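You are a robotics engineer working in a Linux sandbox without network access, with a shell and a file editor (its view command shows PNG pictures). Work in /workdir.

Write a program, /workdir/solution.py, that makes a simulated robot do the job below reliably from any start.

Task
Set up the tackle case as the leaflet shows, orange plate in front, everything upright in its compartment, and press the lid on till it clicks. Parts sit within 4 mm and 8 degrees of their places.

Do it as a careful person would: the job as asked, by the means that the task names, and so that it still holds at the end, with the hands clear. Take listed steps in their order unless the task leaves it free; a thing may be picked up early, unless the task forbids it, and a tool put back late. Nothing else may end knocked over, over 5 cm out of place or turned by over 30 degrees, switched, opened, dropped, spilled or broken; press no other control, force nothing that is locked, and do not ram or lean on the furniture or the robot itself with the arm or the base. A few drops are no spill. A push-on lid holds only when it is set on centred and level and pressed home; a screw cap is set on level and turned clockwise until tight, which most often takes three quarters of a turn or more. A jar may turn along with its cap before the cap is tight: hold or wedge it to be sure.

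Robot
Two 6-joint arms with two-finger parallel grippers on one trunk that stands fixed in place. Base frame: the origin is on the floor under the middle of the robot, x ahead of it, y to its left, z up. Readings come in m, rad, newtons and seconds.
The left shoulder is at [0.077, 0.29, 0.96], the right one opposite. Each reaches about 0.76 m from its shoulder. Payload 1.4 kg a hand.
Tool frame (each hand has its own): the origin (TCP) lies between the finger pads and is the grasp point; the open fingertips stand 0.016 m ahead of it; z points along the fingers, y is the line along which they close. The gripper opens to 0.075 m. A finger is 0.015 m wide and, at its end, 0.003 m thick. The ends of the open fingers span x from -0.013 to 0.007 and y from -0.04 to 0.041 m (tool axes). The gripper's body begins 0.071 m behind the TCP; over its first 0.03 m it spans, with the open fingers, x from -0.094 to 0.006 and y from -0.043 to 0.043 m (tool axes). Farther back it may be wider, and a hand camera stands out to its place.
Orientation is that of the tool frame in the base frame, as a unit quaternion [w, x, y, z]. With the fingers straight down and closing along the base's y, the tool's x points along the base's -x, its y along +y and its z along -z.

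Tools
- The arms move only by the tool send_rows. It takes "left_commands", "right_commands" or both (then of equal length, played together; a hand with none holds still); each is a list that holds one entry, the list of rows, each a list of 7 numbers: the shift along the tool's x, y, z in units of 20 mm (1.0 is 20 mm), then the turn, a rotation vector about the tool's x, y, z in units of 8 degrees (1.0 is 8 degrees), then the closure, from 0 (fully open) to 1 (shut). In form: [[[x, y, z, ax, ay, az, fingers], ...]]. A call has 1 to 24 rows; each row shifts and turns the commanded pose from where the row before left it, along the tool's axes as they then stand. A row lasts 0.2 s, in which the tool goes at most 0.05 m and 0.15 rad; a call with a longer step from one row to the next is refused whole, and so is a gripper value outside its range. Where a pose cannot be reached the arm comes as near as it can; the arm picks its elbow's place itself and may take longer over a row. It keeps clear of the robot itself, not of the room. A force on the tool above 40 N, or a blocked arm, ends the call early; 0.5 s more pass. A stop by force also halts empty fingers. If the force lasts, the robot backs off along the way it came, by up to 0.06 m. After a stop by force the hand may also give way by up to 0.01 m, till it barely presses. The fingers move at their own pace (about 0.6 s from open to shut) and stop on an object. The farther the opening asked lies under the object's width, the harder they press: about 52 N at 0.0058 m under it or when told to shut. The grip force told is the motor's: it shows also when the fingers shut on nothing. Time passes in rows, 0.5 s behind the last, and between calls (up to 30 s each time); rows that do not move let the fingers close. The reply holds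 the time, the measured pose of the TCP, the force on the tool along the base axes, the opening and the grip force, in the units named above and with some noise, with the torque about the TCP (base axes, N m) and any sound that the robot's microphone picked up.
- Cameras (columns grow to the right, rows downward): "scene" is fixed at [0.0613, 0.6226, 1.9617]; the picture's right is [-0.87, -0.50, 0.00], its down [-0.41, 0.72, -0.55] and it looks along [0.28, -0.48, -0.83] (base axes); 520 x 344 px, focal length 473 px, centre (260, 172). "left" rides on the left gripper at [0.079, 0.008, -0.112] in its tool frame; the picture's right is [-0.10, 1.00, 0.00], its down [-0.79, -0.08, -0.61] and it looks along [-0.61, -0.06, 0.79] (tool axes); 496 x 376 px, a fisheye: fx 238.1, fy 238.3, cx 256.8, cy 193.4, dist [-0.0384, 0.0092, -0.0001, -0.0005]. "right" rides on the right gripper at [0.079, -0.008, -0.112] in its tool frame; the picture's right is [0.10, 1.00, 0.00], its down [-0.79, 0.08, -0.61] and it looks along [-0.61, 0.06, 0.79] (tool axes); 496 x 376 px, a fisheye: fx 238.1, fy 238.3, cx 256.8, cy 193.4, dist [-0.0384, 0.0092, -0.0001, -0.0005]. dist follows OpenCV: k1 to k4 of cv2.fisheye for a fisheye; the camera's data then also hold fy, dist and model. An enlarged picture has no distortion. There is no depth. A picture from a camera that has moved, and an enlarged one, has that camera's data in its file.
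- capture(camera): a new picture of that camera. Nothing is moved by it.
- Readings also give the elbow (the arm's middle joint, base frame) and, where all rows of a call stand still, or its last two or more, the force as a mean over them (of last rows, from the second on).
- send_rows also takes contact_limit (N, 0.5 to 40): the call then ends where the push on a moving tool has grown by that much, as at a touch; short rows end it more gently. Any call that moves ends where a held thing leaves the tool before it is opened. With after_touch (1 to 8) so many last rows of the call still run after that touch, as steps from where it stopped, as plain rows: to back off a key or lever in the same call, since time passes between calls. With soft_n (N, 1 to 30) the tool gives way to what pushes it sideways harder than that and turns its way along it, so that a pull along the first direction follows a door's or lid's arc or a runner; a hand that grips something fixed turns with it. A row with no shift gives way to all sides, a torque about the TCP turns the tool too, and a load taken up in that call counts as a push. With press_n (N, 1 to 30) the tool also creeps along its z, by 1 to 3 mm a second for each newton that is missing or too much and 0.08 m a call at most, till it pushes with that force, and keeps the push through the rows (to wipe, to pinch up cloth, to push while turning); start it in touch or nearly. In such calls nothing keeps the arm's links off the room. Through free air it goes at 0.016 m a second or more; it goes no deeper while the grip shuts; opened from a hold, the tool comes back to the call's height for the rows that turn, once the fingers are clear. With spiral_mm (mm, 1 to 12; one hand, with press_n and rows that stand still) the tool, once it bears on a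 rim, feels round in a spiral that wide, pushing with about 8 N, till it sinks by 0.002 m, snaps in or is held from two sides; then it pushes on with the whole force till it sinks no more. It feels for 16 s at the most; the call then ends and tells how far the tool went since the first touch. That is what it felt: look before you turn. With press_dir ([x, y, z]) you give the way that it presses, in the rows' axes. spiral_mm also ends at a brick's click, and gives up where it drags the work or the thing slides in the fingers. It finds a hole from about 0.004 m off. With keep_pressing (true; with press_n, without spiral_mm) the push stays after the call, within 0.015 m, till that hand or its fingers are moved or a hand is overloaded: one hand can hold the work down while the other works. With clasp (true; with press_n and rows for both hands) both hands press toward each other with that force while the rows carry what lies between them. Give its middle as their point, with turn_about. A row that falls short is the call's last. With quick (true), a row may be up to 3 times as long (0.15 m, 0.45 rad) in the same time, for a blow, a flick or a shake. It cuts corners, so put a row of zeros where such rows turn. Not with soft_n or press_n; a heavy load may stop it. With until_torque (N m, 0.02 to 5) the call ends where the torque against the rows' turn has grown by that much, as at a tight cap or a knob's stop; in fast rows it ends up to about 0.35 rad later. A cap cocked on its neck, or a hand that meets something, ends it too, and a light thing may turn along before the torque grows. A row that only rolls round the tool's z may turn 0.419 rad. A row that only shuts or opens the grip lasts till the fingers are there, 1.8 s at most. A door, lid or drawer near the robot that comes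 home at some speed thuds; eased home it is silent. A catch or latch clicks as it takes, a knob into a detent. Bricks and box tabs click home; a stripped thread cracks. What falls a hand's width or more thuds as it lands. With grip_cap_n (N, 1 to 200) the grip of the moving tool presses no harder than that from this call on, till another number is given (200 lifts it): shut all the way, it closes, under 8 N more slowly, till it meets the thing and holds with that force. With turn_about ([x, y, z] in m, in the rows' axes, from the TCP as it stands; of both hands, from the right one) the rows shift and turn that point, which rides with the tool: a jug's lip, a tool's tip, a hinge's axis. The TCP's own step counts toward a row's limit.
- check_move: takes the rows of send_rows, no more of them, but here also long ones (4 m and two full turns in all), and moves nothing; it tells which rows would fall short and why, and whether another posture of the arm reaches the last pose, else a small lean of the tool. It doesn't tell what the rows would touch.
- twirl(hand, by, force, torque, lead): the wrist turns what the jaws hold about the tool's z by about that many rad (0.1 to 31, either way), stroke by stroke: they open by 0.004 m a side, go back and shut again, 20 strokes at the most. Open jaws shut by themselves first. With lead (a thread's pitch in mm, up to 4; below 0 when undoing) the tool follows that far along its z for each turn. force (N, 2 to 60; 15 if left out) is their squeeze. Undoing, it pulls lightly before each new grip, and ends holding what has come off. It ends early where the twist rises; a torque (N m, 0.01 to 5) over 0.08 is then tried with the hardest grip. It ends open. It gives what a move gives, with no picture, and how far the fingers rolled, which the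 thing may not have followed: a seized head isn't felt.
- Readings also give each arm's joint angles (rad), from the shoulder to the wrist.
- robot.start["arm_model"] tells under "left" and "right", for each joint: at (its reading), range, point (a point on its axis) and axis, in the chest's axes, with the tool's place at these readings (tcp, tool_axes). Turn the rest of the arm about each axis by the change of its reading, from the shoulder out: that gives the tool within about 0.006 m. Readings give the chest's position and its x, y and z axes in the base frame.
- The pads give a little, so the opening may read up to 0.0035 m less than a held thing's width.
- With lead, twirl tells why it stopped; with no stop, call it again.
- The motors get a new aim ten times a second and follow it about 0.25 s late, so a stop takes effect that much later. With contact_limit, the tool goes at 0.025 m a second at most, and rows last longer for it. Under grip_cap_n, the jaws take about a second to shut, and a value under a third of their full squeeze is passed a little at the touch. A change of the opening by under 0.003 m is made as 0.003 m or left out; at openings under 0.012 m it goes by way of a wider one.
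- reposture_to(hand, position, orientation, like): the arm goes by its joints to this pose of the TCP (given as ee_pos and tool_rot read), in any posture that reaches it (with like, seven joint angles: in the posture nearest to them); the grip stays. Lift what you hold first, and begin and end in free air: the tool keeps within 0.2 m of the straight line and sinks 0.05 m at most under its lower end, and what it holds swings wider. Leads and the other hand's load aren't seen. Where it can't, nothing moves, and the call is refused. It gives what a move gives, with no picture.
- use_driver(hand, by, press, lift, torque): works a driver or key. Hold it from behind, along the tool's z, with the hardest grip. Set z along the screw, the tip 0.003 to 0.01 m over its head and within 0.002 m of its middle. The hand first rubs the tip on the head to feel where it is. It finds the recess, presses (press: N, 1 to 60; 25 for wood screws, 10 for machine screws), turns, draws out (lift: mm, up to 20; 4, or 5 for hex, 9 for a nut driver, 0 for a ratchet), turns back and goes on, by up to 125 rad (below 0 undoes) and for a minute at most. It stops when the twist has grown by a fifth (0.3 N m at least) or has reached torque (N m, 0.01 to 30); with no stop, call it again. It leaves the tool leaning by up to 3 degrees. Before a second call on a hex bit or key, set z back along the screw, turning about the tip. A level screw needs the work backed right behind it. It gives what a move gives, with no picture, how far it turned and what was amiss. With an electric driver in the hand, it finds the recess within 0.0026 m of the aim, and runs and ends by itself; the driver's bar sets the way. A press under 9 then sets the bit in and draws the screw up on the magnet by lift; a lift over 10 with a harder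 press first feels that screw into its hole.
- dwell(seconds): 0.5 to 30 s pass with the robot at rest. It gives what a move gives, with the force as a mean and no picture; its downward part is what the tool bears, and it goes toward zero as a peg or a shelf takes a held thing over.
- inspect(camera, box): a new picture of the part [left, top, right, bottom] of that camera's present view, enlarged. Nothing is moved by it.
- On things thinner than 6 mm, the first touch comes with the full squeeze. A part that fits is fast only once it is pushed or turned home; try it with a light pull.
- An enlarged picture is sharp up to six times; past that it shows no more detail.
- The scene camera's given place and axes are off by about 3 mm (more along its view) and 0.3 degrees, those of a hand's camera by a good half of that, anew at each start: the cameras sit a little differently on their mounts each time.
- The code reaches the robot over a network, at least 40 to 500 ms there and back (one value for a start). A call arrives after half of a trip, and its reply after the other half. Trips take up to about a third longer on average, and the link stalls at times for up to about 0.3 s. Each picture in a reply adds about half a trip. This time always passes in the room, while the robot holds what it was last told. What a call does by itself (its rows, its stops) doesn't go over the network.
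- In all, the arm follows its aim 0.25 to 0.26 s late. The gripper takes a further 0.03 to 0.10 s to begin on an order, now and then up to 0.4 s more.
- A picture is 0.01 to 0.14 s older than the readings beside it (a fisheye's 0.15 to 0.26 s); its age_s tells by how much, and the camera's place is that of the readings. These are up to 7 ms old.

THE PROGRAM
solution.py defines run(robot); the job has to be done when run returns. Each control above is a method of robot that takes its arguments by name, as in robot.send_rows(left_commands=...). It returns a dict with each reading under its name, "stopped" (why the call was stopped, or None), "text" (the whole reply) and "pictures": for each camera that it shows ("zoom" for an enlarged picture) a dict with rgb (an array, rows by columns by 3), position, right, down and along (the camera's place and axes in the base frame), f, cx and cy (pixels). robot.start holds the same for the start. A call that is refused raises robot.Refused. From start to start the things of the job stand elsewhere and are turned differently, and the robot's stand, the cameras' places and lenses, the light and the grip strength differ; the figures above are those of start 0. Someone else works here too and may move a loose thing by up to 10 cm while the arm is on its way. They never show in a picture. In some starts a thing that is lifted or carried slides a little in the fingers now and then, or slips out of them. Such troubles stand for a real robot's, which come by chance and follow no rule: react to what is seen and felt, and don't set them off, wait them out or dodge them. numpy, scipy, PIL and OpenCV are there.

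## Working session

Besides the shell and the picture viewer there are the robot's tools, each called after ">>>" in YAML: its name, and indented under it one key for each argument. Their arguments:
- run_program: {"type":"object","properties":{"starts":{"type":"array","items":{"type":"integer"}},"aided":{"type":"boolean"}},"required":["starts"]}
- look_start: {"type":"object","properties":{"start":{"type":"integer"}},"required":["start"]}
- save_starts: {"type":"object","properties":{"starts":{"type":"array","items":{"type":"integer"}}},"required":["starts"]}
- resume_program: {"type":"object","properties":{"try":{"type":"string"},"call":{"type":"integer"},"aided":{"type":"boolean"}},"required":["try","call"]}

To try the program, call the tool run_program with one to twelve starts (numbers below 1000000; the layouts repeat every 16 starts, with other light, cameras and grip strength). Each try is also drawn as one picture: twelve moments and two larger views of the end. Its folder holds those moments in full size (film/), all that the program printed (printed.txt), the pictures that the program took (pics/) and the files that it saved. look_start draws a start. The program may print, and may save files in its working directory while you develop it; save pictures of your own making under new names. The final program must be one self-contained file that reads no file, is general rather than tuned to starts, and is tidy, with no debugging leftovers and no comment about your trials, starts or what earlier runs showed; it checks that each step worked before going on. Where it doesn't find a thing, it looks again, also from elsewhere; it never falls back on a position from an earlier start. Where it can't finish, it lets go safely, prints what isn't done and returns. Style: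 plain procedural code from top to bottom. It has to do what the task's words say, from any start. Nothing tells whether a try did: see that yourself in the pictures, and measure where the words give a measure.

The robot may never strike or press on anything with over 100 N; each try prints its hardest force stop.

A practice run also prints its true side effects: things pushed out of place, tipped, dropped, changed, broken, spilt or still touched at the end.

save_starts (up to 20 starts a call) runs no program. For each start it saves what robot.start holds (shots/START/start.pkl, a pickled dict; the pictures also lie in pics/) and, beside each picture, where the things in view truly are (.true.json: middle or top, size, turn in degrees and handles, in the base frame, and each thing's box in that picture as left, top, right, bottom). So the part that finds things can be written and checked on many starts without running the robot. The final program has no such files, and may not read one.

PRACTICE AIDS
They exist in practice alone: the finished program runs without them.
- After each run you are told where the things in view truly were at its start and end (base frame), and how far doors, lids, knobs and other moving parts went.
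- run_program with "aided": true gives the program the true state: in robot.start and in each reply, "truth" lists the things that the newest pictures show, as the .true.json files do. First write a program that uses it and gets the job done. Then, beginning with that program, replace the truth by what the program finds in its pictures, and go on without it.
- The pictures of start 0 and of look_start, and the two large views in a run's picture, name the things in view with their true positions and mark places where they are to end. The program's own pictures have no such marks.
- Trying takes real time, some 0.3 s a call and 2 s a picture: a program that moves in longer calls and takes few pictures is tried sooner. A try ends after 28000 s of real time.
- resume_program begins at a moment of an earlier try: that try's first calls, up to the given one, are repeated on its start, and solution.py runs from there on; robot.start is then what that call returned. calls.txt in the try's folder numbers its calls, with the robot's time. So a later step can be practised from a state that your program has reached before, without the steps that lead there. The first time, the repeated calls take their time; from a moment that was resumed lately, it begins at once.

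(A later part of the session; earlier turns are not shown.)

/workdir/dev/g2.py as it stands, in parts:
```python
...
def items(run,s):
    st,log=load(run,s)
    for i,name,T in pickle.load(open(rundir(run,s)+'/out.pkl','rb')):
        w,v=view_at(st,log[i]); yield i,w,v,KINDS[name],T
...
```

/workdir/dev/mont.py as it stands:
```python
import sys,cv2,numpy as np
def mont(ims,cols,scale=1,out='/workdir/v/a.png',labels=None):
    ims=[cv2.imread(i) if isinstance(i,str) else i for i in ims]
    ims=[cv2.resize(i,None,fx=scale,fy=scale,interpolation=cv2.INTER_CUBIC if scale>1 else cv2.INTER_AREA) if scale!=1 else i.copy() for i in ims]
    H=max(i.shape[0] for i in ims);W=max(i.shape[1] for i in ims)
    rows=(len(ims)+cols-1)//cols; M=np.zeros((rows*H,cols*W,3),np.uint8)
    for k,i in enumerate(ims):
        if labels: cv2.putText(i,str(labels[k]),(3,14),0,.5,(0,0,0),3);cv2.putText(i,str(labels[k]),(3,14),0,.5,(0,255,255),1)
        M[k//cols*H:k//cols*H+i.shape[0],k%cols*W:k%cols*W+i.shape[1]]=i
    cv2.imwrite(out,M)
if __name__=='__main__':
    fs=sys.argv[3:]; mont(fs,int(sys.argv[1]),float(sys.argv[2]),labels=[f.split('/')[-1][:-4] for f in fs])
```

```bash
cd /workdir; python3 dev/final.py; wc -l solution.py; cp solution.py final_v1.py; grep -n -E "note\(|checkpoint|INJ|truth|open\(|pickle|import " solution.py; grep -n "#" solution.py | grep -v -- "-----" | cut -c1-160; diff <(cat src_ctx14/*.py) <(cat src/*.py); python3 -c "
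import importlib.util as u; s=u.spec_from_file_location('s','/workdir/solution.py'); m=u.module_from_spec(s); s.loader.exec_module(m); print('ok')"
```

```text
2330 solution.py
6:from itertools import islice
7:from types import SimpleNamespace
9:import cv2
10:import numpy as np
11:from scipy import ndimage
12:from scipy.spatial.transform import Rotation
112:# Why an arm is not where it is read: joint offsets, sag, the stand of its base, the seat of its camera, and
113:# a rest that wanders with the posture. One Kalman filter holds these for both arms, and the case's x, y, yaw.
954a955,960
> def missing(w):
>     """The sorts of which fewer loose ones are known than places wait for."""
>     waiting = [each.sort for each in w.places if not each.filled]
>     return [sort for sort in waiting if sum(each is sort for each in waiting) > len(loose(w, sort))]
> 
> 
1039a1046,1048
>         if sort is LID and w.upset:
>             propped = sightings(w, view, sort, parts, [raised(T, RACK_TOP / 2) for T in guesses], 0.85)
>             here = [seen for seen in propped if not is_level(sort, seen.pose)] or here
1054a1064,1067
> def is_level(sort, T):
>     return T[2, 3] < sort.level + 0.008 and T[2, 2] > np.cos(3 * DEG)
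> 
> 
1058c1071
<     return [shift, shift, 0.008, 0.1, 0.1, turn] if T[2, 3] > sort.level + 0.008 else [shift, shift, 0.001, 0, 0, turn]
---
>     return [shift, shift, 0.001, 0, 0, turn] if is_level(sort, T) else [shift, shift, 0.008, 0.1, 0.1, turn]
1081a1095,1104
> def supersedes(w, seen, known):
>     """Whether a sighting tells more than what was known of its spot. A thing that fell may have ousted another."""
>     sure = seen.merit > 0.8
>     better = seen.doubt < known.doubt or (sure and norm(gap(seen.pose, known.pose)[:2]) > 0.02)
>     if seen.sort.upright is known.sort.upright:
>         return better
>     sought = w.upset and sure and any(sort is seen.sort.upright for sort in missing(w))
>     return sought or (better and weight_of(seen) > weight_of(known))
> 
> 
1092,1095c1115,1117
<         sure = seen.merit > 0.8
<         same = [thing for thing in w.things if overlap(seen, thing) or (sure and seen.sort is thing.sort is LID)]
<         known = same[0] if same else None
<         if known is None:
---
>         same = [thing for thing in w.things
>                 if overlap(seen, thing) or (seen.merit > 0.8 and seen.sort is thing.sort is LID)]
>         if not same:
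1097,1099c1119,1120
<         elif seen.doubt < known.doubt or (sure and norm(gap(seen.pose, known.pose)[:2]) > 0.02):
<             if seen.sort.upright is known.sort.upright or weight_of(seen) > weight_of(known):
<                 vars(known).update(vars(seen))
---
>         elif supersedes(w, seen, same[0]):
>             vars(same[0]).update(vars(seen))
1235c1256
<     A round part penned in the case may be gripped any way round, or pried from a wall by a tipped finger."""
---
>     A round part may be gripped any way round; in the case, a tipped finger may pry it from a wall."""
1240c1261
<         twists, tips = np.arange(-90, 90, 15) if pried else [0, -12, 12], [0]
---
>         twists, tips = [0, -12, 12] if sort.upright.symmetry else np.arange(-90, 90, 15), [0]
1670,1675d1690
< def missing(w):
<     """The sorts of which fewer loose ones are known than places wait for."""
<     waiting = [each.sort for each in w.places if not each.filled]
<     return [sort for sort in waiting if sum(each is sort for each in waiting) > len(loose(w, sort))]
< 
< 
1763,1764c1778,1779
<     """Opens the fingers, but not so far that they wedge between walls, and draws them off slowly."""
<     least = 2 * arm.held.sort.half[1] + 0.001 if arm.held else 0
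---
>     """Opens the fingers off their load, but not so far that they wedge between walls, and draws them off slowly."""
>     least, width = (arm.width + 0.002, max(width, arm.width + 0.004)) if arm.held else (0, width)
1852a1868
>     w.upset |= miss[2] > 0.01
1875,1876c1891,1893
<         look(w, arm)
<         if clearance(apply(goal, footprint(plan.sort.extent)), table_prisms(w)) < 0.008:
---
>         if share_of(look(w, arm), "grey", apply(goal, footprint(plan.sort.extent + 0.008))) > 0.3:
>             find_case(w, arm)
>         if clearance(apply(goal, footprint(plan.sort.extent)), table_prisms(w) + swept([case_pose(w)])) < 0.008:
ok
```

>>> run_program:
  starts: [280,281,282,283,284,285,286,287,288,289,290,291]

```text
start 280: the program ran to its end; ended at 1263 s after 821 calls; force stops 0; side effects: none; picture: runs/090_start280/film.png
truly, at the start (base frame, m): tackle case middle [0.574, 0.047, 0.761], turned -86.0 degrees; divider middle [0.423, -0.224, 0.766], turned -90.0 degrees; divider middle [0.423, -0.26, 0.766], turned -90.0 degrees; divider middle [0.422, -0.296, 0.766], turned -90.0 degrees; divider middle [0.422, -0.332, 0.766], turned -90.0 degrees; divider middle [0.422, -0.368, 0.766], turned -90.0 degrees; divider middle [0.422, -0.404, 0.766], turned -90.0 degrees; gold jigging lure middle [0.726, 0.476, 0.748], turned 139.0 degrees; teal jigging lure middle [0.387, 0.245, 0.748], turned 72.0 degrees; green bait pot middle [0.42, 0.076, 0.752], turned 112.0 degrees; blue line spool middle [0.699, 0.288, 0.749], turned 148.0 degrees; blue line spool middle [0.422, -0.069, 0.749], turned 157.0 degrees; black bait pot middle [0.503, 0.402, 0.752], turned -4.0 degrees; red bobber middle [0.445, -0.162, 0.757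], turned -60.0 degrees; yellow bobber middle [0.427, 0.367, 0.757], turned -153.0 degrees; pink depth weight middle [0.716, 0.153, 0.755], turned 18.0 degrees
truly, at the end (base frame, m): tackle case middle [0.425, 0.037, 0.761], turned -90.0 degrees; divider middle [0.366, -0.032, 0.762], turned -89.0 degrees; divider middle [0.366, 0.037, 0.762], turned -89.0 degrees; divider middle [0.365, 0.105, 0.762], turned -89.0 degrees; divider middle [0.427, -0.031, 0.762], turned -90.0 degrees; divider middle [0.426, 0.105, 0.762], turned -90.0 degrees; divider middle [0.487, 0.037, 0.762], turned -89.0 degrees; gold jigging lure middle [0.486, 0.105, 0.752], turned -90.0 degrees; teal jigging lure middle [0.487, -0.032, 0.752], turned -90.0 degrees; green bait pot middle [0.426, 0.139, 0.756], turned 142.0 degrees; blue line spool middle [0.428, 0.005, 0.753], turned 164.0 degrees; blue line spool middle [0.427, 0.068, 0.753], turned 128.0 degrees; black bait pot middle [0.427, -0.066, 0.756], turned -4.0 degrees; red bobber middle [0.365, 0.14, 0.761], turned -75.0 degrees; yellow bobber middle [0.367, 0.071, 0.761], turned -152.0 degrees; pink depth weight middle [0.366, 0.002, 0.759], turned -56.0 degrees

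start 281: the program ran to its end; ended at 1619 s after 1047 calls; force stops 0; side effects: none; picture: runs/090_start281/film.png
truly, at the start (base frame, m): tackle case middle [0.563, -0.063, 0.761], turned 98.0 degrees; divider middle [0.428, -0.272, 0.766], turned -94.0 degrees; divider middle [0.425, -0.308, 0.766], turned -94.0 degrees; divider middle [0.422, -0.344, 0.766], turned -94.0 degrees; divider middle [0.42, -0.38, 0.766], turned -94.0 degrees; divider middle [0.417, -0.416, 0.766], turned -94.0 degrees; divider middle [0.414, -0.452, 0.766], turned -94.0 degrees; gold jigging lure middle [0.729, 0.24, 0.748], turned -27.0 degrees; teal jigging lure middle [0.612, 0.133, 0.748], turned 178.0 degrees; green bait pot middle [0.581, 0.321, 0.752], turned 98.0 degrees; blue line spool middle [0.444, 0.367, 0.749], turned 95.0 degrees; blue line spool middle [0.387, -0.121, 0.749], turned 88.0 degrees; black bait pot middle [0.595, 0.201, 0.752], turned 66.0 degrees; red bobber middle [0.384, -0.008, 0.757], turned 1.0 degrees; yellow bobber middle [0.503, 0.212, 0.757], turned 87.0 degrees; pink depth weight middle [0.453, 0.144, 0.755], turned 19.0 degrees
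truly, at the end (base frame, m): tackle case middle [0.436, 0.02, 0.761], turned -91.0 degrees; divider middle [0.498, 0.02, 0.762], turned -91.0 degrees; divider middle [0.375, -0.047, 0.762], turned -91.0 degrees; divider middle [0.438, 0.089, 0.762], turned -91.0 degrees; divider middle [0.436, -0.049, 0.762], turned -91.0 degrees; divider middle [0.376, 0.022, 0.762], turned -91.0 degrees; divider middle [0.377, 0.09, 0.762], turned -91.0 degrees; gold jigging lure middle [0.5, 0.087, 0.752], turned -91.0 degrees; teal jigging lure middle [0.497, -0.051, 0.752], turned -91.0 degrees; green bait pot middle [0.438, 0.124, 0.756], turned 112.0 degrees; blue line spool middle [0.438, 0.051, 0.753], turned 164.0 degrees; blue line spool middle [0.437, -0.011, 0.753], turned 38.0 degrees; black bait pot middle [0.434, -0.083, 0.756], turned 65.0 degrees; red bobber middle [0.378, 0.125, 0.761], turned 60.0 degrees; yellow bobber middle [0.378, 0.055, 0.761], turned 131.0 degrees; pink depth weight middle [0.376, -0.012, 0.759], turned 46.0 degrees

start 282: the program ran to its end; ended at 1468 s after 879 calls; force stops 0; side effects: none; picture: runs/090_start282/film.png
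truly, at the start (base frame, m): tackle case middle [0.573, -0.01, 0.761], turned -83.0 degrees; divider middle [0.38, -0.18, 0.766], turned -86.0 degrees; divider middle [0.382, -0.216, 0.766], turned -86.0 degrees; divider middle [0.384, -0.252, 0.766], turned -86.0 degrees; divider middle [0.387, -0.288, 0.766], turned -86.0 degrees; divider middle [0.389, -0.324, 0.766], turned -86.0 degrees; divider middle [0.392, -0.36, 0.766], turned -86.0 degrees; gold jigging lure middle [0.454, 0.419, 0.748], turned -89.0 degrees; teal jigging lure middle [0.647, 0.286, 0.748], turned -85.0 degrees; green bait pot middle [0.391, 0.175, 0.752], turned 57.0 degrees; blue line spool middle [0.513, 0.348, 0.749], turned -23.0 degrees; blue line spool middle [0.412, -0.014, 0.749], turned 86.0 degrees; black bait pot middle [0.39, 0.078, 0.752], turned -172.0 degrees; red bobber middle [0.511, 0.189, 0.757], turned 62.0 degrees; yellow bobber middle [0.459, 0.245, 0.757], turned -88.0 degrees; pink depth weight middle [0.595, 0.26, 0.755], turned 11.0 degrees
truly, at the end (base frame, m): tackle case middle [0.424, 0.059, 0.761], turned -91.0 degrees; divider middle [0.487, 0.058, 0.762], turned -91.0 degrees; divider middle [0.427, 0.127, 0.762], turned -91.0 degrees; divider middle [0.363, -0.009, 0.762], turned -91.0 degrees; divider middle [0.365, 0.06, 0.762], turned -91.0 degrees; divider middle [0.424, -0.009, 0.762], turned -91.0 degrees; divider middle [0.366, 0.128, 0.762], turned -91.0 degrees; gold jigging lure middle [0.488, 0.127, 0.752], turned -91.0 degrees; teal jigging lure middle [0.486, -0.012, 0.752], turned -91.0 degrees; green bait pot middle [0.428, 0.162, 0.756], turned 71.0 degrees; blue line spool middle [0.426, 0.09, 0.753], turned -40.0 degrees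; blue line spool middle [0.424, 0.028, 0.753], turned 52.0 degrees; black bait pot middle [0.423, -0.044, 0.756], turned -143.0 degrees; red bobber middle [0.367, 0.163, 0.761], turned 61.0 degrees; yellow bobber middle [0.366, 0.095, 0.761], turned -89.0 degrees; pink depth weight middle [0.365, 0.026, 0.759], turned 11.0 degrees

start 283: the program ran to its end; ended at 1634 s after 882 calls; force stops 0; side effects: none; picture: runs/090_start283/film.png
truly, at the start (base frame, m): tackle case middle [0.545, -0.062, 0.761], turned -88.0 degrees; divider middle [0.341, -0.348, 0.766], turned -77.0 degrees; divider middle [0.349, -0.383, 0.766], turned -77.0 degrees; divider middle [0.358, -0.418, 0.766], turned -77.0 degrees; divider middle [0.366, -0.453, 0.766], turned -77.0 degrees; divider middle [0.375, -0.488, 0.766], turned -77.0 degrees; divider middle [0.383, -0.523, 0.766], turned -77.0 degrees; gold jigging lure middle [0.336, -0.022, 0.748], turned -79.0 degrees; teal jigging lure middle [0.354, 0.104, 0.748], turned -1.0 degrees; green bait pot middle [0.486, -0.274, 0.752], turned 0.0 degrees; blue line spool middle [0.384, 0.232, 0.749], turned -10.0 degrees; blue line spool middle [0.316, -0.175, 0.749], turned 78.0 degrees; black bait pot middle [0.615, 0.146, 0.752], turned 119.0 degrees; red bobber middle [0.413, -0.25, 0.757], turned -20.0 degrees; yellow bobber middle [0.414, 0.353, 0.757], turned -155.0 degrees; pink depth weight middle [0.394, -0.139, 0.755], turned -16.0 degrees
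truly, at the end (base frame, m): tackle case middle [0.424, 0.019, 0.761], turned -91.0 degrees; divider middle [0.363, -0.049, 0.762], turned -91.0 degrees; divider middle [0.364, 0.02, 0.762], turned -91.0 degrees; divider middle [0.365, 0.088, 0.762], turned -91.0 degrees; divider middle [0.424, -0.05, 0.762], turned -91.0 degrees; divider middle [0.426, 0.087, 0.762], turned -91.0 degrees; divider middle [0.486, 0.017, 0.762], turned -91.0 degrees; gold jigging lure middle [0.486, 0.086, 0.752], turned -91.0 degrees; teal jigging lure middle [0.484, -0.052, 0.752], turned -90.0 degrees; green bait pot middle [0.426, 0.123, 0.756], turned -1.0 degrees; blue line spool middle [0.423, -0.013, 0.753], turned 3.0 degrees; blue line spool middle [0.427, 0.051, 0.753], turned 136.0 degrees; black bait pot middle [0.424, -0.085, 0.756], turned 133.0 degrees; red bobber middle [0.365, 0.123, 0.761], turned -21.0 degrees; yellow bobber middle [0.364, 0.054, 0.761], turned -170.0 degrees; pink depth weight middle [0.363, -0.014, 0.759], turned -107.0 degrees

start 284: the program ran to its end; ended at 1448 s after 957 calls; force stops 0; side effects: none; picture: runs/090_start284/film.png
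truly, at the start (base frame, m): tackle case middle [0.538, -0.07, 0.761], turned -88.0 degrees; divider middle [0.349, -0.264, 0.766], turned -94.0 degrees; divider middle [0.346, -0.3, 0.766], turned -94.0 degrees; divider middle [0.344, -0.336, 0.766], turned -94.0 degrees; divider middle [0.342, -0.372, 0.766], turned -94.0 degrees; divider middle [0.339, -0.408, 0.766], turned -94.0 degrees; divider middle [0.337, -0.444, 0.766], turned -94.0 degrees; gold jigging lure middle [0.399, -0.125, 0.748], turned 70.0 degrees; teal jigging lure middle [0.34, -0.016, 0.748], turned -179.0 degrees; green bait pot middle [0.693, -0.106, 0.752], turned 177.0 degrees; blue line spool middle [0.432, 0.363, 0.749], turned 81.0 degrees; blue line spool middle [0.318, -0.08, 0.749], turned -119.0 degrees; black bait pot middle [0.595, 0.151, 0.752], turned 22.0 degrees; red bobber middle [0.392, 0.296, 0.757], turned 88.0 degrees; yellow bobber middle [0.438, 0.29, 0.757], turned 96.0 degrees; pink depth weight middle [0.437, 0.193, 0.755], turned -38.0 degrees
truly, at the end (base frame, m): tackle case middle [0.429, -0.027, 0.761], turned -91.0 degrees; divider middle [0.37, -0.027, 0.762], turned -91.0 degrees; divider middle [0.369, -0.095, 0.762], turned -91.0 degrees; divider middle [0.429, -0.095, 0.762], turned -91.0 degrees; divider middle [0.371, 0.042, 0.762], turned -91.0 degrees; divider middle [0.432, 0.042, 0.762], turned -91.0 degrees; divider middle [0.492, -0.028, 0.762], turned -91.0 degrees; gold jigging lure middle [0.492, 0.041, 0.752], turned -91.0 degrees; teal jigging lure middle [0.492, -0.097, 0.752], turned -91.0 degrees; green bait pot middle [0.433, 0.076, 0.756], turned 116.0 degrees; blue line spool middle [0.431, 0.005, 0.753], turned -10.0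 degrees; blue line spool middle [0.431, -0.059, 0.753], turned -78.0 degrees; black bait pot middle [0.428, -0.129, 0.756], turned 21.0 degrees; red bobber middle [0.373, 0.077, 0.761], turned 118.0 degrees; yellow bobber middle [0.371, 0.008, 0.761], turned 106.0 degrees; pink depth weight middle [0.37, -0.061, 0.759], turned -9.0 degrees

start 285: the program ran to its end; ended at 1980 s after 1101 calls; force stops 0; side effects: none; picture: runs/090_start285/film.png
truly, at the start (base frame, m): tackle case middle [0.596, -0.195, 0.761], turned 85.0 degrees; divider middle [0.42, -0.348, 0.766], turned -93.0 degrees; divider middle [0.418, -0.384, 0.766], turned -93.0 degrees; divider middle [0.415, -0.42, 0.766], turned -93.0 degrees; divider middle [0.413, -0.456, 0.766], turned -93.0 degrees; divider middle [0.411, -0.492, 0.766], turned -93.0 degrees; divider middle [0.409, -0.528, 0.766], turned -93.0 degrees; gold jigging lure middle [0.438, 0.152, 0.748], turned 131.0 degrees; teal jigging lure middle [0.404, 0.059, 0.748], turned -156.0 degrees; green bait pot middle [0.44, -0.162, 0.752], turned -62.0 degrees; blue line spool middle [0.624, 0.066, 0.749], turned -9.0 degrees; blue line spool middle [0.365, -0.67, 0.749], turned -163.0 degrees; black bait pot middle [0.521, 0.191, 0.752], turned -5.0 degrees; red bobber middle [0.42, -0.031, 0.757], turned 126.0 degrees; yellow bobber middle [0.71, 0.124, 0.757], turned -49.0 degrees; pink depth weight middle [0.59, 0.216, 0.755], turned -12.0 degrees
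truly, at the end (base frame, m): tackle case middle [0.427, -0.014, 0.761], turned -88.0 degrees; divider middle [0.43, -0.083, 0.762], turned -88.0 degrees; divider middle [0.366, 0.052, 0.762], turned -88.0 degrees; divider middle [0.49, -0.012, 0.762], turned -88.0 degrees; divider middle [0.37, -0.084, 0.762], turned -88.0 degrees; divider middle [0.427, 0.055, 0.762], turned -88.0 degrees; divider middle [0.368, -0.016, 0.762], turned -88.0 degrees; gold jigging lure middle [0.488, 0.057, 0.752], turned -88.0 degrees; teal jigging lure middle [0.491, -0.081, 0.752], turned -88.0 degrees; green bait pot middle [0.426, 0.092, 0.756], turned -150.0 degrees; blue line spool middle [0.428, -0.046, 0.753], turned 27.0 degrees; blue line spool middle [0.428, 0.018, 0.753], turned -131.0 degrees; black bait pot middle [0.431, -0.117, 0.756], turned -7.0 degrees; red bobber middle [0.364, 0.088, 0.761], turned 159.0 degrees; yellow bobber middle [0.366, 0.018, 0.761], turned -152.0 degrees; pink depth weight middle [0.369, -0.051, 0.759], turned -43.0 degrees

start 286: the program ran to its end; ended at 1525 s after 955 calls; force stops 0; side effects: none; picture: runs/090_start286/film.png
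truly, at the start (base frame, m): tackle case middle [0.533, -0.067, 0.761], turned -89.0 degrees; divider middle [0.38, -0.279, 0.766], turned -99.0 degrees; divider middle [0.375, -0.314, 0.766], turned -99.0 degrees; divider middle [0.369, -0.35, 0.766], turned -99.0 degrees; divider middle [0.364, -0.385, 0.766], turned -99.0 degrees; divider middle [0.358, -0.421, 0.766], turned -99.0 degrees; divider middle [0.353, -0.457, 0.766], turned -99.0 degrees; gold jigging lure middle [0.414, 0.162, 0.748], turned -153.0 degrees; teal jigging lure middle [0.51, 0.124, 0.748], turned -134.0 degrees; green bait pot middle [0.353, 0.091, 0.752], turned 10.0 degrees; blue line spool middle [0.613, 0.254, 0.749], turned 69.0 degrees; blue line spool middle [0.375, -0.165, 0.749], turned 82.0 degrees; black bait pot middle [0.711, 0.137, 0.752], turned 111.0 degrees; red bobber middle [0.36, -0.069, 0.757], turned 112.0 degrees; yellow bobber middle [0.47, 0.281, 0.757], turned -154.0 degrees; pink depth weight middle [0.507, 0.392, 0.755], turned -164.0 degrees
truly, at the end (base frame, m): tackle case middle [0.435, 0.063, 0.761], turned -91.0 degrees; divider middle [0.374, -0.004, 0.762], turned -91.0 degrees; divider middle [0.375, 0.064, 0.762], turned -91.0 degrees; divider middle [0.435, -0.005, 0.762], turned -91.0 degrees; divider middle [0.378, 0.133, 0.762], turned -92.0 degrees; divider middle [0.439, 0.131, 0.762], turned -91.0 degrees; divider middle [0.498, 0.061, 0.762], turned -91.0 degrees; gold jigging lure middle [0.5, 0.131, 0.752], turned -92.0 degrees; teal jigging lure middle [0.498, -0.007, 0.752], turned -92.0 degrees; green bait pot middle [0.439, 0.166, 0.756], turned 54.0 degrees; blue line spool middle [0.437, 0.095, 0.753], turned 68.0 degrees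; blue line spool middle [0.435, 0.03, 0.753], turned 65.0 degrees; black bait pot middle [0.433, -0.041, 0.756], turned 79.0 degrees; red bobber middle [0.379, 0.167, 0.761], turned -159.0 degrees; yellow bobber middle [0.377, 0.099, 0.761], turned -156.0 degrees; pink depth weight middle [0.374, 0.031, 0.759], turned 180.0 degrees

start 287: the program ran to its end; ended at 1405 s after 842 calls; force stops 0; side effects: none; picture: runs/090_start287/film.png
truly, at the start (base frame, m): tackle case middle [0.558, -0.118, 0.761], turned -85.0 degrees; divider middle [0.367, -0.313, 0.766], turned -97.0 degrees; divider middle [0.362, -0.348, 0.766], turned -97.0 degrees; divider middle [0.358, -0.384, 0.766], turned -97.0 degrees; divider middle [0.353, -0.42, 0.766], turned -97.0 degrees; divider middle [0.348, -0.456, 0.766], turned -97.0 degrees; divider middle [0.344, -0.491, 0.766], turned -97.0 degrees; gold jigging lure middle [0.659, 0.107, 0.748], turned 151.0 degrees; teal jigging lure middle [0.63, 0.18, 0.748], turned 155.0 degrees; green bait pot middle [0.401, 0.015, 0.752], turned -95.0 degrees; blue line spool middle [0.425, 0.246, 0.749], turned -105.0 degrees; blue line spool middle [0.387, -0.175, 0.749], turned 11.0 degrees; black bait pot middle [0.567, 0.322, 0.752], turned 74.0 degrees; red bobber middle [0.342, -0.236, 0.757], turned 3.0 degrees; yellow bobber middle [0.328, 0.235, 0.757], turned 51.0 degrees; pink depth weight middle [0.527, 0.238, 0.755], turned 15.0 degrees
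truly, at the end (base frame, m): tackle case middle [0.432, 0.021, 0.761], turned -91.0 degrees; divider middle [0.374, 0.09, 0.762], turned -91.0 degrees; divider middle [0.372, -0.047, 0.762], turned -91.0 degrees; divider middle [0.373, 0.021, 0.762], turned -91.0 degrees; divider middle [0.434, 0.089, 0.762], turned -91.0 degrees; divider middle [0.433, -0.048, 0.762], turned -91.0 degrees; divider middle [0.494, 0.02, 0.762], turned -91.0 degrees; gold jigging lure middle [0.495, 0.09, 0.752], turned -91.0 degrees; teal jigging lure middle [0.494, -0.048, 0.752], turned -91.0 degrees; green bait pot middle [0.434, 0.124, 0.756], turned -66.0 degrees; blue line spool middle [0.434, 0.053, 0.753], turned -106.0 degrees; blue line spool middle [0.434, -0.01, 0.753], turned -12.0 degrees; black bait pot middle [0.432, -0.083, 0.756], turned 73.0 degrees; red bobber middle [0.375, 0.125, 0.761], turned 62.0 degrees; yellow bobber middle [0.373, 0.056, 0.761], turned -11.0 degrees; pink depth weight middle [0.372, -0.013, 0.759], turned 14.0 degrees

start 288: the program ran to its end; ended at 1334 s after 736 calls; force stops 0; side effects: none; picture: runs/090_start288/film.png
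truly, at the start (base frame, m): tackle case middle [0.569, -0.122, 0.761], turned -84.0 degrees; divider middle [0.369, -0.329, 0.766], turned -89.0 degrees; divider middle [0.37, -0.365, 0.766], turned -89.0 degrees; divider middle [0.37, -0.401, 0.766], turned -89.0 degrees; divider middle [0.371, -0.437, 0.766], turned -89.0 degrees; divider middle [0.371, -0.473, 0.766], turned -89.0 degrees; divider middle [0.372, -0.509, 0.766], turned -89.0 degrees; gold jigging lure middle [0.381, 0.325, 0.748], turned 135.0 degrees; teal jigging lure middle [0.329, -0.002, 0.748], turned -88.0 degrees; green bait pot middle [0.472, 0.097, 0.752], turned 74.0 degrees; blue line spool middle [0.506, 0.224, 0.749], turned 178.0 degrees; blue line spool middle [0.414, -0.159, 0.749], turned -84.0 degrees; black bait pot middle [0.435, 0.166, 0.752], turned -60.0 degrees; red bobber middle [0.326, -0.161, 0.757], turned -110.0 degrees; yellow bobber middle [0.612, 0.193, 0.757], turned 51.0 degrees; purple depth weight middle [0.588, 0.344, 0.755], turned -2.0 degrees
truly, at the end (base frame, m): tackle case middle [0.462, -0.01, 0.761], turned -90.0 degrees; divider middle [0.403, 0.058, 0.762], turned -90.0 degrees; divider middle [0.464, 0.058, 0.762], turned -90.0 degrees; divider middle [0.524, -0.01, 0.762], turned -90.0 degrees; divider middle [0.464, -0.079, 0.762], turned -90.0 degrees; divider middle [0.403, -0.079, 0.762], turned -90.0 degrees; divider middle [0.403, -0.011, 0.762], turned -90.0 degrees; gold jigging lure middle [0.525, 0.058, 0.752], turned -90.0 degrees; teal jigging lure middle [0.526, -0.079, 0.752], turned -91.0 degrees; green bait pot middle [0.466, 0.092, 0.756], turned 89.0 degrees; blue line spool middle [0.463, 0.021, 0.753], turned 176.0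 degrees; blue line spool middle [0.464, -0.042, 0.753], turned -84.0 degrees; black bait pot middle [0.463, -0.114, 0.756], turned -135.0 degrees; red bobber middle [0.403, 0.093, 0.761], turned -50.0 degrees; yellow bobber middle [0.404, 0.023, 0.761], turned 67.0 degrees; pink depth weight middle [0.403, -0.044, 0.759], turned 90.0 degrees

start 289: the program ran to its end; ended at 1267 s after 789 calls; force stops 0; side effects: none; picture: runs/090_start289/film.png
truly, at the start (base frame, m): tackle case middle [0.56, 0.048, 0.761], turned -99.0 degrees; divider middle [0.351, -0.227, 0.766], turned -81.0 degrees; divider middle [0.357, -0.262, 0.766], turned -81.0 degrees; divider middle [0.362, -0.298, 0.766], turned -81.0 degrees; divider middle [0.368, -0.333, 0.766], turned -81.0 degrees; divider middle [0.374, -0.369, 0.766], turned -81.0 degrees; divider middle [0.38, -0.404, 0.766], turned -81.0 degrees; gold jigging lure middle [0.557, 0.316, 0.748], turned -128.0 degrees; teal jigging lure middle [0.362, 0.104, 0.748], turned 16.0 degrees; green bait pot middle [0.365, -0.073, 0.752], turned 54.0 degrees; blue line spool middle [0.581, 0.429, 0.749], turned -115.0 degrees; blue line spool middle [0.343, 0.032, 0.749], turned -170.0 degrees; black bait pot middle [0.656, 0.272, 0.752], turned -35.0 degrees; red bobber middle [0.387, 0.167, 0.757], turned -113.0 degrees; yellow bobber middle [0.337, 0.284, 0.757], turned -26.0 degrees; pink depth weight middle [0.413, 0.027, 0.755], turned 9.0 degrees
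truly, at the end (base frame, m): tackle case middle [0.449, 0.067, 0.761], turned -91.0 degrees; divider middle [0.449, -0.002, 0.762], turned -90.0 degrees; divider middle [0.389, -0.001, 0.762], turned -90.0 degrees; divider middle [0.389, 0.067, 0.762], turned -90.0 degrees; divider middle [0.39, 0.136, 0.762], turned -90.0 degrees; divider middle [0.451, 0.135, 0.762], turned -91.0 degrees; divider middle [0.511, 0.066, 0.762], turned -90.0 degrees; gold jigging lure middle [0.511, 0.135, 0.752], turned -92.0 degrees; teal jigging lure middle [0.509, -0.004, 0.752], turned -90.0 degrees; green bait pot middle [0.451, 0.171, 0.756], turned 99.0 degrees; blue line spool middle [0.451, 0.099, 0.753], turned -131.0 degrees; blue line spool middle [0.45, 0.037, 0.753], turned -127.0 degrees; black bait pot middle [0.447, -0.036, 0.756], turned -36.0 degrees; red bobber middle [0.392, 0.17, 0.761], turned -82.0 degrees; yellow bobber middle [0.39, 0.101, 0.761], turned 65.0 degrees; pink depth weight middle [0.389, 0.034, 0.759], turned 39.0 degrees

start 290: the program ran to its end; ended at 1807 s after 1214 calls; force stops 0; side effects: none; picture: runs/090_start290/film.png
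truly, at the start (base frame, m): tackle case middle [0.616, 0.066, 0.761], turned 79.0 degrees; divider middle [0.381, -0.216, 0.766], turned -91.0 degrees; divider middle [0.381, -0.252, 0.766], turned -91.0 degrees; divider middle [0.381, -0.288, 0.766], turned -91.0 degrees; divider middle [0.381, -0.324, 0.766], turned -91.0 degrees; divider middle [0.38, -0.36, 0.766], turned -91.0 degrees; divider middle [0.38, -0.396, 0.766], turned -91.0 degrees; gold jigging lure middle [0.385, 0.222, 0.748], turned 55.0 degrees; teal jigging lure middle [0.596, 0.436, 0.748], turned 96.0 degrees; green bait pot middle [0.508, 0.334, 0.752], turned 43.0 degrees; blue line spool middle [0.595, 0.349, 0.749], turned -36.0 degrees; blue line spool middle [0.443, -0.081, 0.749], turned -113.0 degrees; black bait pot middle [0.42, 0.314, 0.752], turned 3.0 degrees; red bobber middle [0.397, 0.059, 0.757], turned -71.0 degrees; yellow bobber middle [0.454, 0.215, 0.757], turned 148.0 degrees; pink depth weight middle [0.773, 0.246, 0.755], turned -65.0 degrees
truly, at the end (base frame, m): tackle case middle [0.431, 0.066, 0.761], turned -89.0 degrees; divider middle [0.431, 0.134, 0.762], turned -89.0 degrees; divider middle [0.37, 0.133, 0.762], turned -89.0 degrees; divider middle [0.372, -0.004, 0.762], turned -89.0 degrees; divider middle [0.371, 0.065, 0.762], turned -89.0 degrees; divider middle [0.433, -0.002, 0.762], turned -89.0 degrees; divider middle [0.493, 0.067, 0.762], turned -89.0 degrees; gold jigging lure middle [0.49, 0.136, 0.752], turned -89.0 degrees; teal jigging lure middle [0.494, -0.002, 0.752], turned -89.0 degrees; green bait pot middle [0.429, 0.169, 0.756], turned 29.0 degrees; blue line spool middle [0.431, 0.098, 0.753], turned -49.0 degrees;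 blue line spool middle [0.433, 0.034, 0.753], turned -142.0 degrees; black bait pot middle [0.434, -0.037, 0.756], turned -11.0 degrees; red bobber middle [0.37, 0.167, 0.761], turned -41.0 degrees; yellow bobber middle [0.371, 0.1, 0.761], turned 164.0 degrees; pink depth weight middle [0.371, 0.028, 0.759], turned -165.0 degrees

start 291: the program ran to its end; ended at 1275 s after 767 calls; force stops 0; side effects: none; picture: runs/090_start291/film.png
truly, at the start (base frame, m): tackle case middle [0.569, -0.124, 0.761], turned -87.0 degrees; divider middle [0.337, -0.305, 0.766], turned -76.0 degrees; divider middle [0.346, -0.34, 0.766], turned -76.0 degrees; divider middle [0.355, -0.375, 0.766], turned -76.0 degrees; divider middle [0.364, -0.41, 0.766], turned -76.0 degrees; divider middle [0.372, -0.445, 0.766], turned -76.0 degrees; divider middle [0.381, -0.48, 0.766], turned -76.0 degrees; gold jigging lure middle [0.404, -0.073, 0.748], turned 125.0 degrees; teal jigging lure middle [0.347, 0.108, 0.748], turned 177.0 degrees; green bait pot middle [0.424, 0.009, 0.752], turned -102.0 degrees; blue line spool middle [0.551, 0.256, 0.749], turned 94.0 degrees; blue line spool middle [0.412, -0.172, 0.749], turned -170.0 degrees; black bait pot middle [0.311, 0.184, 0.752], turned -89.0 degrees; red bobber middle [0.617, 0.09, 0.757], turned -150.0 degrees; yellow bobber middle [0.515, 0.127, 0.757], turned -99.0 degrees; pink depth weight middle [0.709, 0.181, 0.755], turned 81.0 degrees
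truly, at the end (base frame, m): tackle case middle [0.433, -0.071, 0.761], turned -90.0 degrees; divider middle [0.373, -0.139, 0.762], turned -90.0 degrees; divider middle [0.373, -0.07, 0.762], turned -90.0 degrees; divider middle [0.374, -0.002, 0.762], turned -90.0 degrees; divider middle [0.434, -0.14, 0.762], turned -90.0 degrees; divider middle [0.435, -0.002, 0.762], turned -90.0 degrees; divider middle [0.496, -0.071, 0.762], turned -90.0 degrees; gold jigging lure middle [0.497, -0.003, 0.752], turned -90.0 degrees; teal jigging lure middle [0.496, -0.141, 0.752], turned -90.0 degrees; green bait pot middle [0.436, 0.032, 0.756], turned -73.0 degrees; blue line spool middle [0.434, -0.103, 0.753], turned 94.0 degrees; blue line spool middle [0.435, -0.038, 0.753], turned 175.0 degrees; black bait pot middle [0.433, -0.174, 0.756], turned -150.0 degrees; red bobber middle [0.375, 0.033, 0.761], turned -135.0 degrees; yellow bobber middle [0.374, -0.036, 0.761], turned -84.0 degrees; pink depth weight middle [0.373, -0.104, 0.759], turned 156.0 degrees
```

```bash
cd /workdir; ls runs/090_start290; ls runs/090_start290/pics | wc -l; ls runs/090_start290/pics | tail -6; cat runs/090_*/printed.txt | wc -c; cmp runs/090_start290/solution.py solution.py && echo same; awk '{$1="";$2="";print}' runs/090_start290/calls.txt | sort | uniq -c | sort -rn | head
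python3 - <<'E'
import numpy as np
# order: case, gold, teal, green, spoolA, spoolB, black, red, yellow, pink ; then dividers
D={280:((.425,.037),[(.486,.105),(.487,-.032),(.426,.139),(.427,.068),(.428,.005),(.427,-.066),(.365,.14),(.367,.071),(.366,.002)],[(.487,.037),(.426,.105),(.427,-.031),(.365,.105),(.366,.037),(.366,-.032)]),
281:((.436,.02),[(.5,.087),(.497,-.051),(.438,.124),(.438,.051),(.437,-.011),(.434,-.083),(.378,.125),(.378,.055),(.376,-.012)],[(.498,.02),(.438,.089),(.436,-.049),(.377,.09),(.376,.022),(.375,-.047)]),
282:((.424,.059),[(.488,.127),(.486,-.012),(.428,.162),(.426,.09),(.424,.028),(.423,-.044),(.367,.163),(.366,.095),(.365,.026)],[(.487,.058),(.427,.127),(.424,-.009),(.366,.128),(.365,.06),(.363,-.009)]),
283:((.424,.019),[(.486,.086),(.484,-.052),(.426,.123),(.427,.051),(.423,-.013),(.424,-.085),(.365,.123),(.364,.054),(.363,-.014)],[(.486,.017),(.426,.087),(.424,-.05),(.365,.088),(.364,.02),(.363,-.049)]),
284:((.429,-.027),[(.492,.041),(.492,-.097),(.433,.076),(.431,.005),(.431,-.059),(.428,-.129),(.373,.077),(.371,.008),(.37,-.061)],[(.492,-.028),(.432,.042),(.429,-.095),(.371,.042),(.37,-.027),(.369,-.095)]),
285:((.427,-.014),[(.488,.057),(.491,-.081),(.426,.092),(.428,.018),(.428,-.046),(.431,-.117),(.364,.088),(.366,.018),(.369,-.051)],[(.49,-.012),(.427,.055),(.43,-.083),(.366,.052),(.368,-.016),(.37,-.084)]),
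286:((.435,.063),[(.5,.131),(.498,-.007),(.439,.166),(.437,.095),(.435,.03),(.433,-.041),(.379,.167),(.377,.099),(.374,.031)],[(.498,.061),(.439,.131),(.435,-.005),(.378,.133),(.375,.064),(.374,-.004)]),
287:((.432,.021),[(.495,.09),(.494,-.048),(.434,.124),(.434,.053),(.434,-.01),(.432,-.083),(.375,.125),(.373,.056),(.372,-.013)],[(.494,.02),(.434,.089),(.433,-.048),(.374,.09),(.373,.021),(.372,-.047)]),
288:((.462,-.01),[(.525,.058),(.526,-.079),(.466,.092),(.463,.021),(.464,-.042),(.463,-.114),(.403,.093),(.404,.023),(.403,-.044)],[(.524,-.01),(.464,.058),(.464,-.079),(.403,.058),(.403,-.011),(.403,-.079)]),
289:((.449,.067),[(.511,.135),(.509,-.004),(.451,.171),(.451,.099),(.45,.037),(.447,-.036),(.392,.17),(.39,.101),(.389,.034)],[(.511,.066),(.451,.135),(.449,-.002),(.39,.136),(.389,.067),(.389,-.001)]),
290:((.431,.066),[(.49,.136),(.494,-.002),(.429,.169),(.431,.098),(.433,.034),(.434,-.037),(.37,.167),(.371,.1),(.371,.028)],[(.493,.067),(.431,.134),(.433,-.002),(.37,.133),(.371,.065),(.372,-.004)]),
291:((.433,-.071),[(.497,-.003),(.496,-.141),(.436,.032),(.435,-.038),(.434,-.103),(.433,-.174),(.375,.033),(.374,-.036),(.373,-.104)],[(.496,-.071),(.435,-.002),(.434,-.14),(.374,-.002),(.373,-.07),(.373,-.139)])}
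P=np.array([(61,69),(61,-69),(0,103.3),(0,32),(0,-32),(0,-103.3),(-61,103.3),(-61,34.3),(-61,-34.3)]); V=np.array([(61,0),(0,68.5),(0,-68.5),(-61,68.5),(-61,0),(-61,-68.5)])
c=lambda a:np.array(a,float)@[1,1j]
for s,(_,p,d) in D.items():
    p,d,v=c(p)*1000,c(d)*1000,c(V); r=np.sum((d-d.mean())*np.conj(v-v.mean())); r/=abs(r)
    e=np.abs((p-d.mean())/r+v.mean()-c(P)); print(s,'worst %.1f mm'%e.max(),e.round(1))
E
cd dev; python3 - <<'E'
from lib import *
ims=[]
for s in range(280,292):
    im=cv2.imread(f'/workdir/runs/090_start{s}/film.png'); f=sorted(glob.glob(f'/workdir/runs/090_start{s}/film/*.png'))[-1]; im=cv2.imread(f)
    cv2.putText(im,str(s),(5,40),0,.8,(0,0,255),2); ims.append(cv2.resize(im,(520,344)))
print(cv2.imread(f).shape)
cv2.imwrite('/workdir/v/a.png',np.vstack([np.hstack(ims[i:i+3]) for i in range(0,12,3)]))
E
```

```text
calls.txt
film
film.png
pics
printed.txt
solution.py
610
995_left.json
995_left.png
996_zoom.json
996_zoom.png
999_zoom.json
999_zoom.png
0
same
    909   s send_rows
    154   s capture
    148   s inspect
      3   s reposture_to
280 worst 1.7 mm [1.7 0.9 1.3 1.2 1.3 0.4 0.1 1.7 0.4]
281 worst 1.8 mm [1.8 1.6 0.6 1.6 0.7 1.4 0.5 1.7 1. ]
282 worst 1.6 mm [0.4 0.9 0.4 0.8 1.6 0.9 0.5 1.1 1. ]
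283 worst 1.5 mm [1.3 0.9 1.5 1.5 1.5 0.8 0.8 0.6 0.9]
284 worst 2.0 mm [0.8 1.2 0.7 0.3 0.6 2.  1.7 0.7 0.8]
285 worst 2.8 mm [0.4 0.8 2.8 0.1 1.7 0.8 1.1 1.  0.9]
286 worst 2.3 mm [1.  2.3 0.7 0.8 1.2 1.1 0.8 0.3 1.2]
287 worst 1.6 mm [1.2 1.1 0.8 0.4 1.6 0.6 1.2 0.4 0.3]
288 worst 2.5 mm [0.7 1.1 2.5 0.9 0.5 1.1 0.5 1.4 0.9]
289 worst 2.4 mm [0.9 1.7 1.1 0.6 2.4 2.1 1.8 0.7 1. ]
290 worst 2.6 mm [1.8 0.2 1.3 0.5 0.5 0.5 1.3 1.  2.6]
291 worst 1.3 mm [1.3 1.2 0.9 0.9 0.3 0.8 0.8 0.3 0.7]
(400, 640, 3)
```

View /workdir/v/a.png

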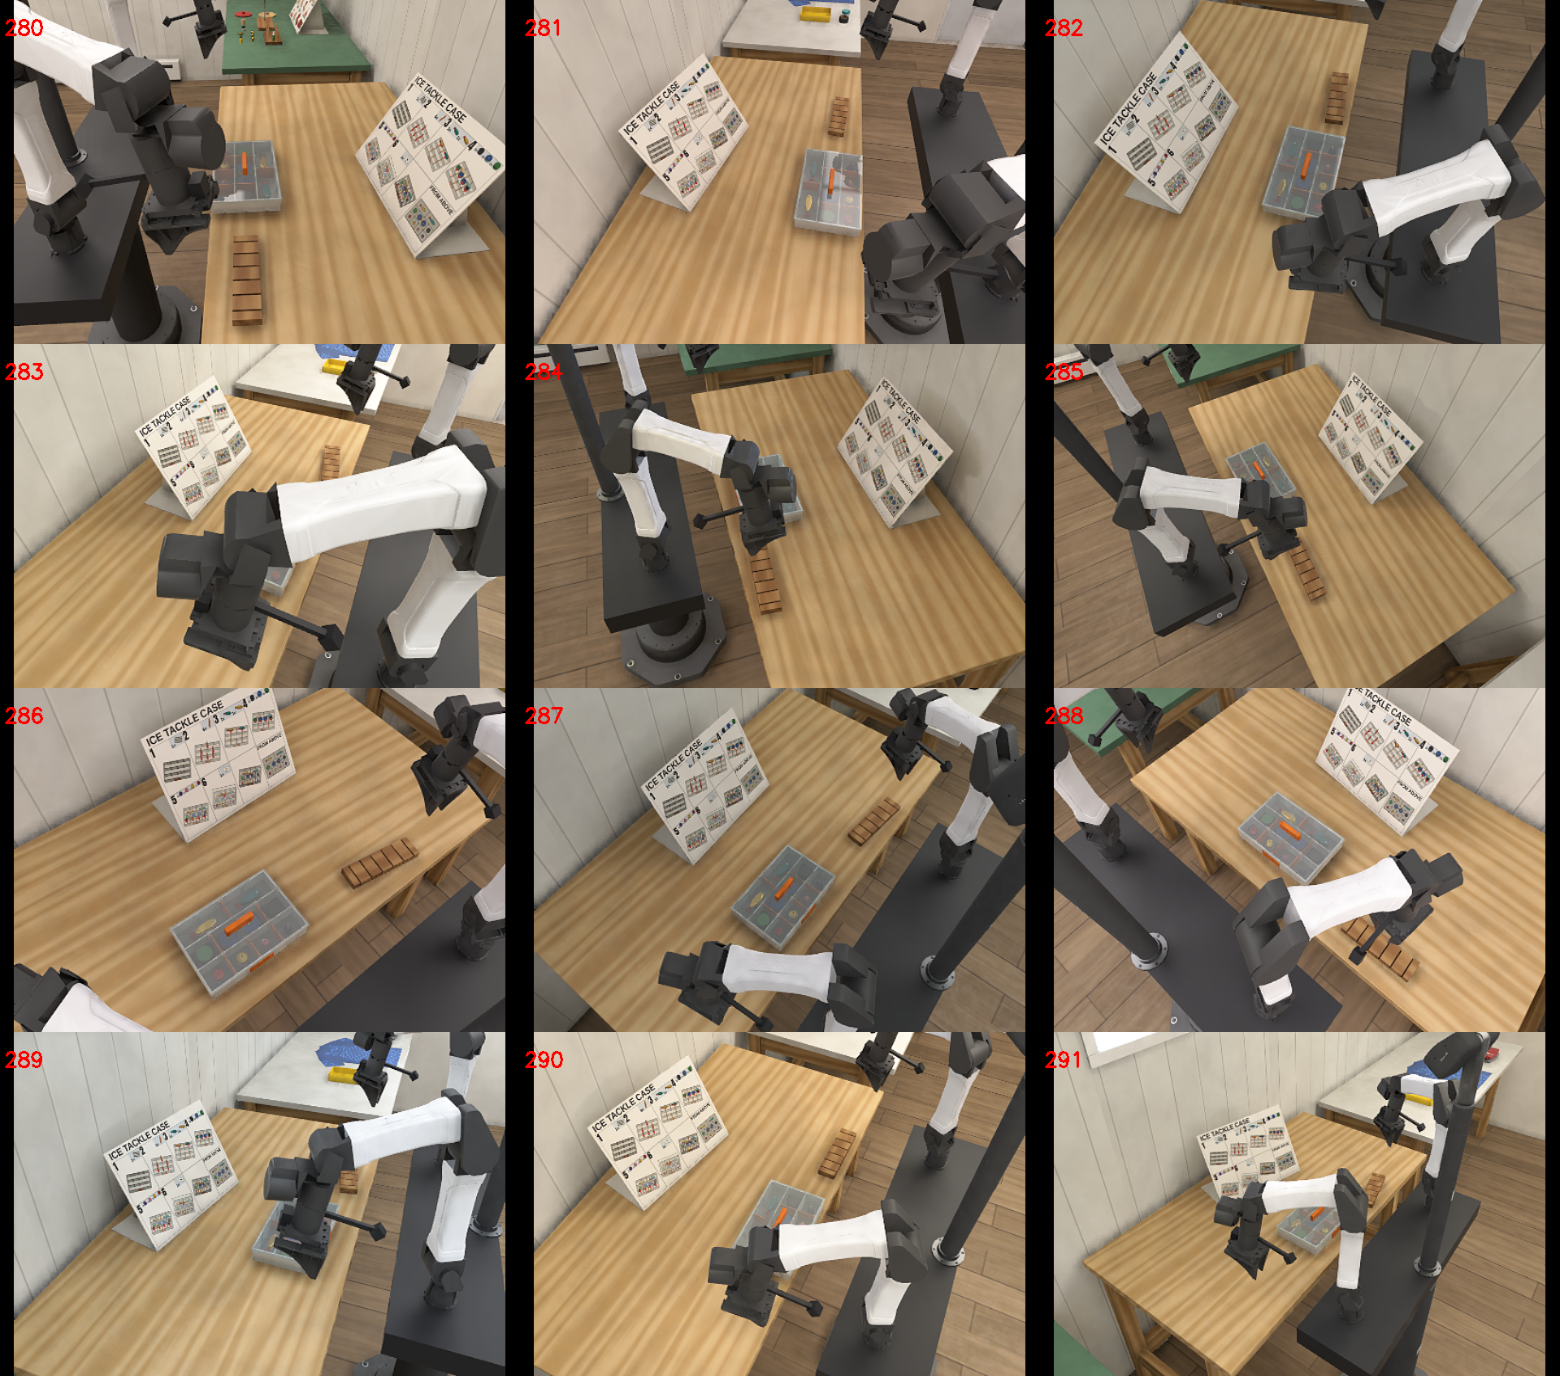

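```bash
cd /workdir; cmp solution.py final_v1.py && echo same; ls runs | grep '^090' ; ls runs/090_start283 runs/090_start283/film; ls runs/090_start283/pics | tail -8; wc -l runs/090_start*/calls.txt
```

```text
same
090_start280
090_start281
090_start282
090_start283
090_start284
090_start285
090_start286
090_start287
090_start288
090_start289
090_start290
090_start291
runs/090_start283:
calls.txt
film
film.png
pics
printed.txt
solution.py

runs/090_start283/film:
00_0s.png
01_39s.png
02_90s.png
03_148s.png
04_278s.png
05_385s.png
06_593s.png
07_820s.png
08_1018s.png
09_1193s.png
10_1467s.png
11_1634s.png
915_zoom.json
915_zoom.png
926_right.json
926_right.png
927_zoom.json
927_zoom.png
930_right.json
930_right.png
   821 runs/090_start280/calls.txt
  1047 runs/090_start281/calls.txt
   879 runs/090_start282/calls.txt
   882 runs/090_start283/calls.txt
   957 runs/090_start284/calls.txt
  1101 runs/090_start285/calls.txt
   955 runs/090_start286/calls.txt
   842 runs/090_start287/calls.txt
   736 runs/090_start288/calls.txt
   789 runs/090_start289/calls.txt
  1214 runs/090_start290/calls.txt
   767 runs/090_start291/calls.txt
 10990 total
```

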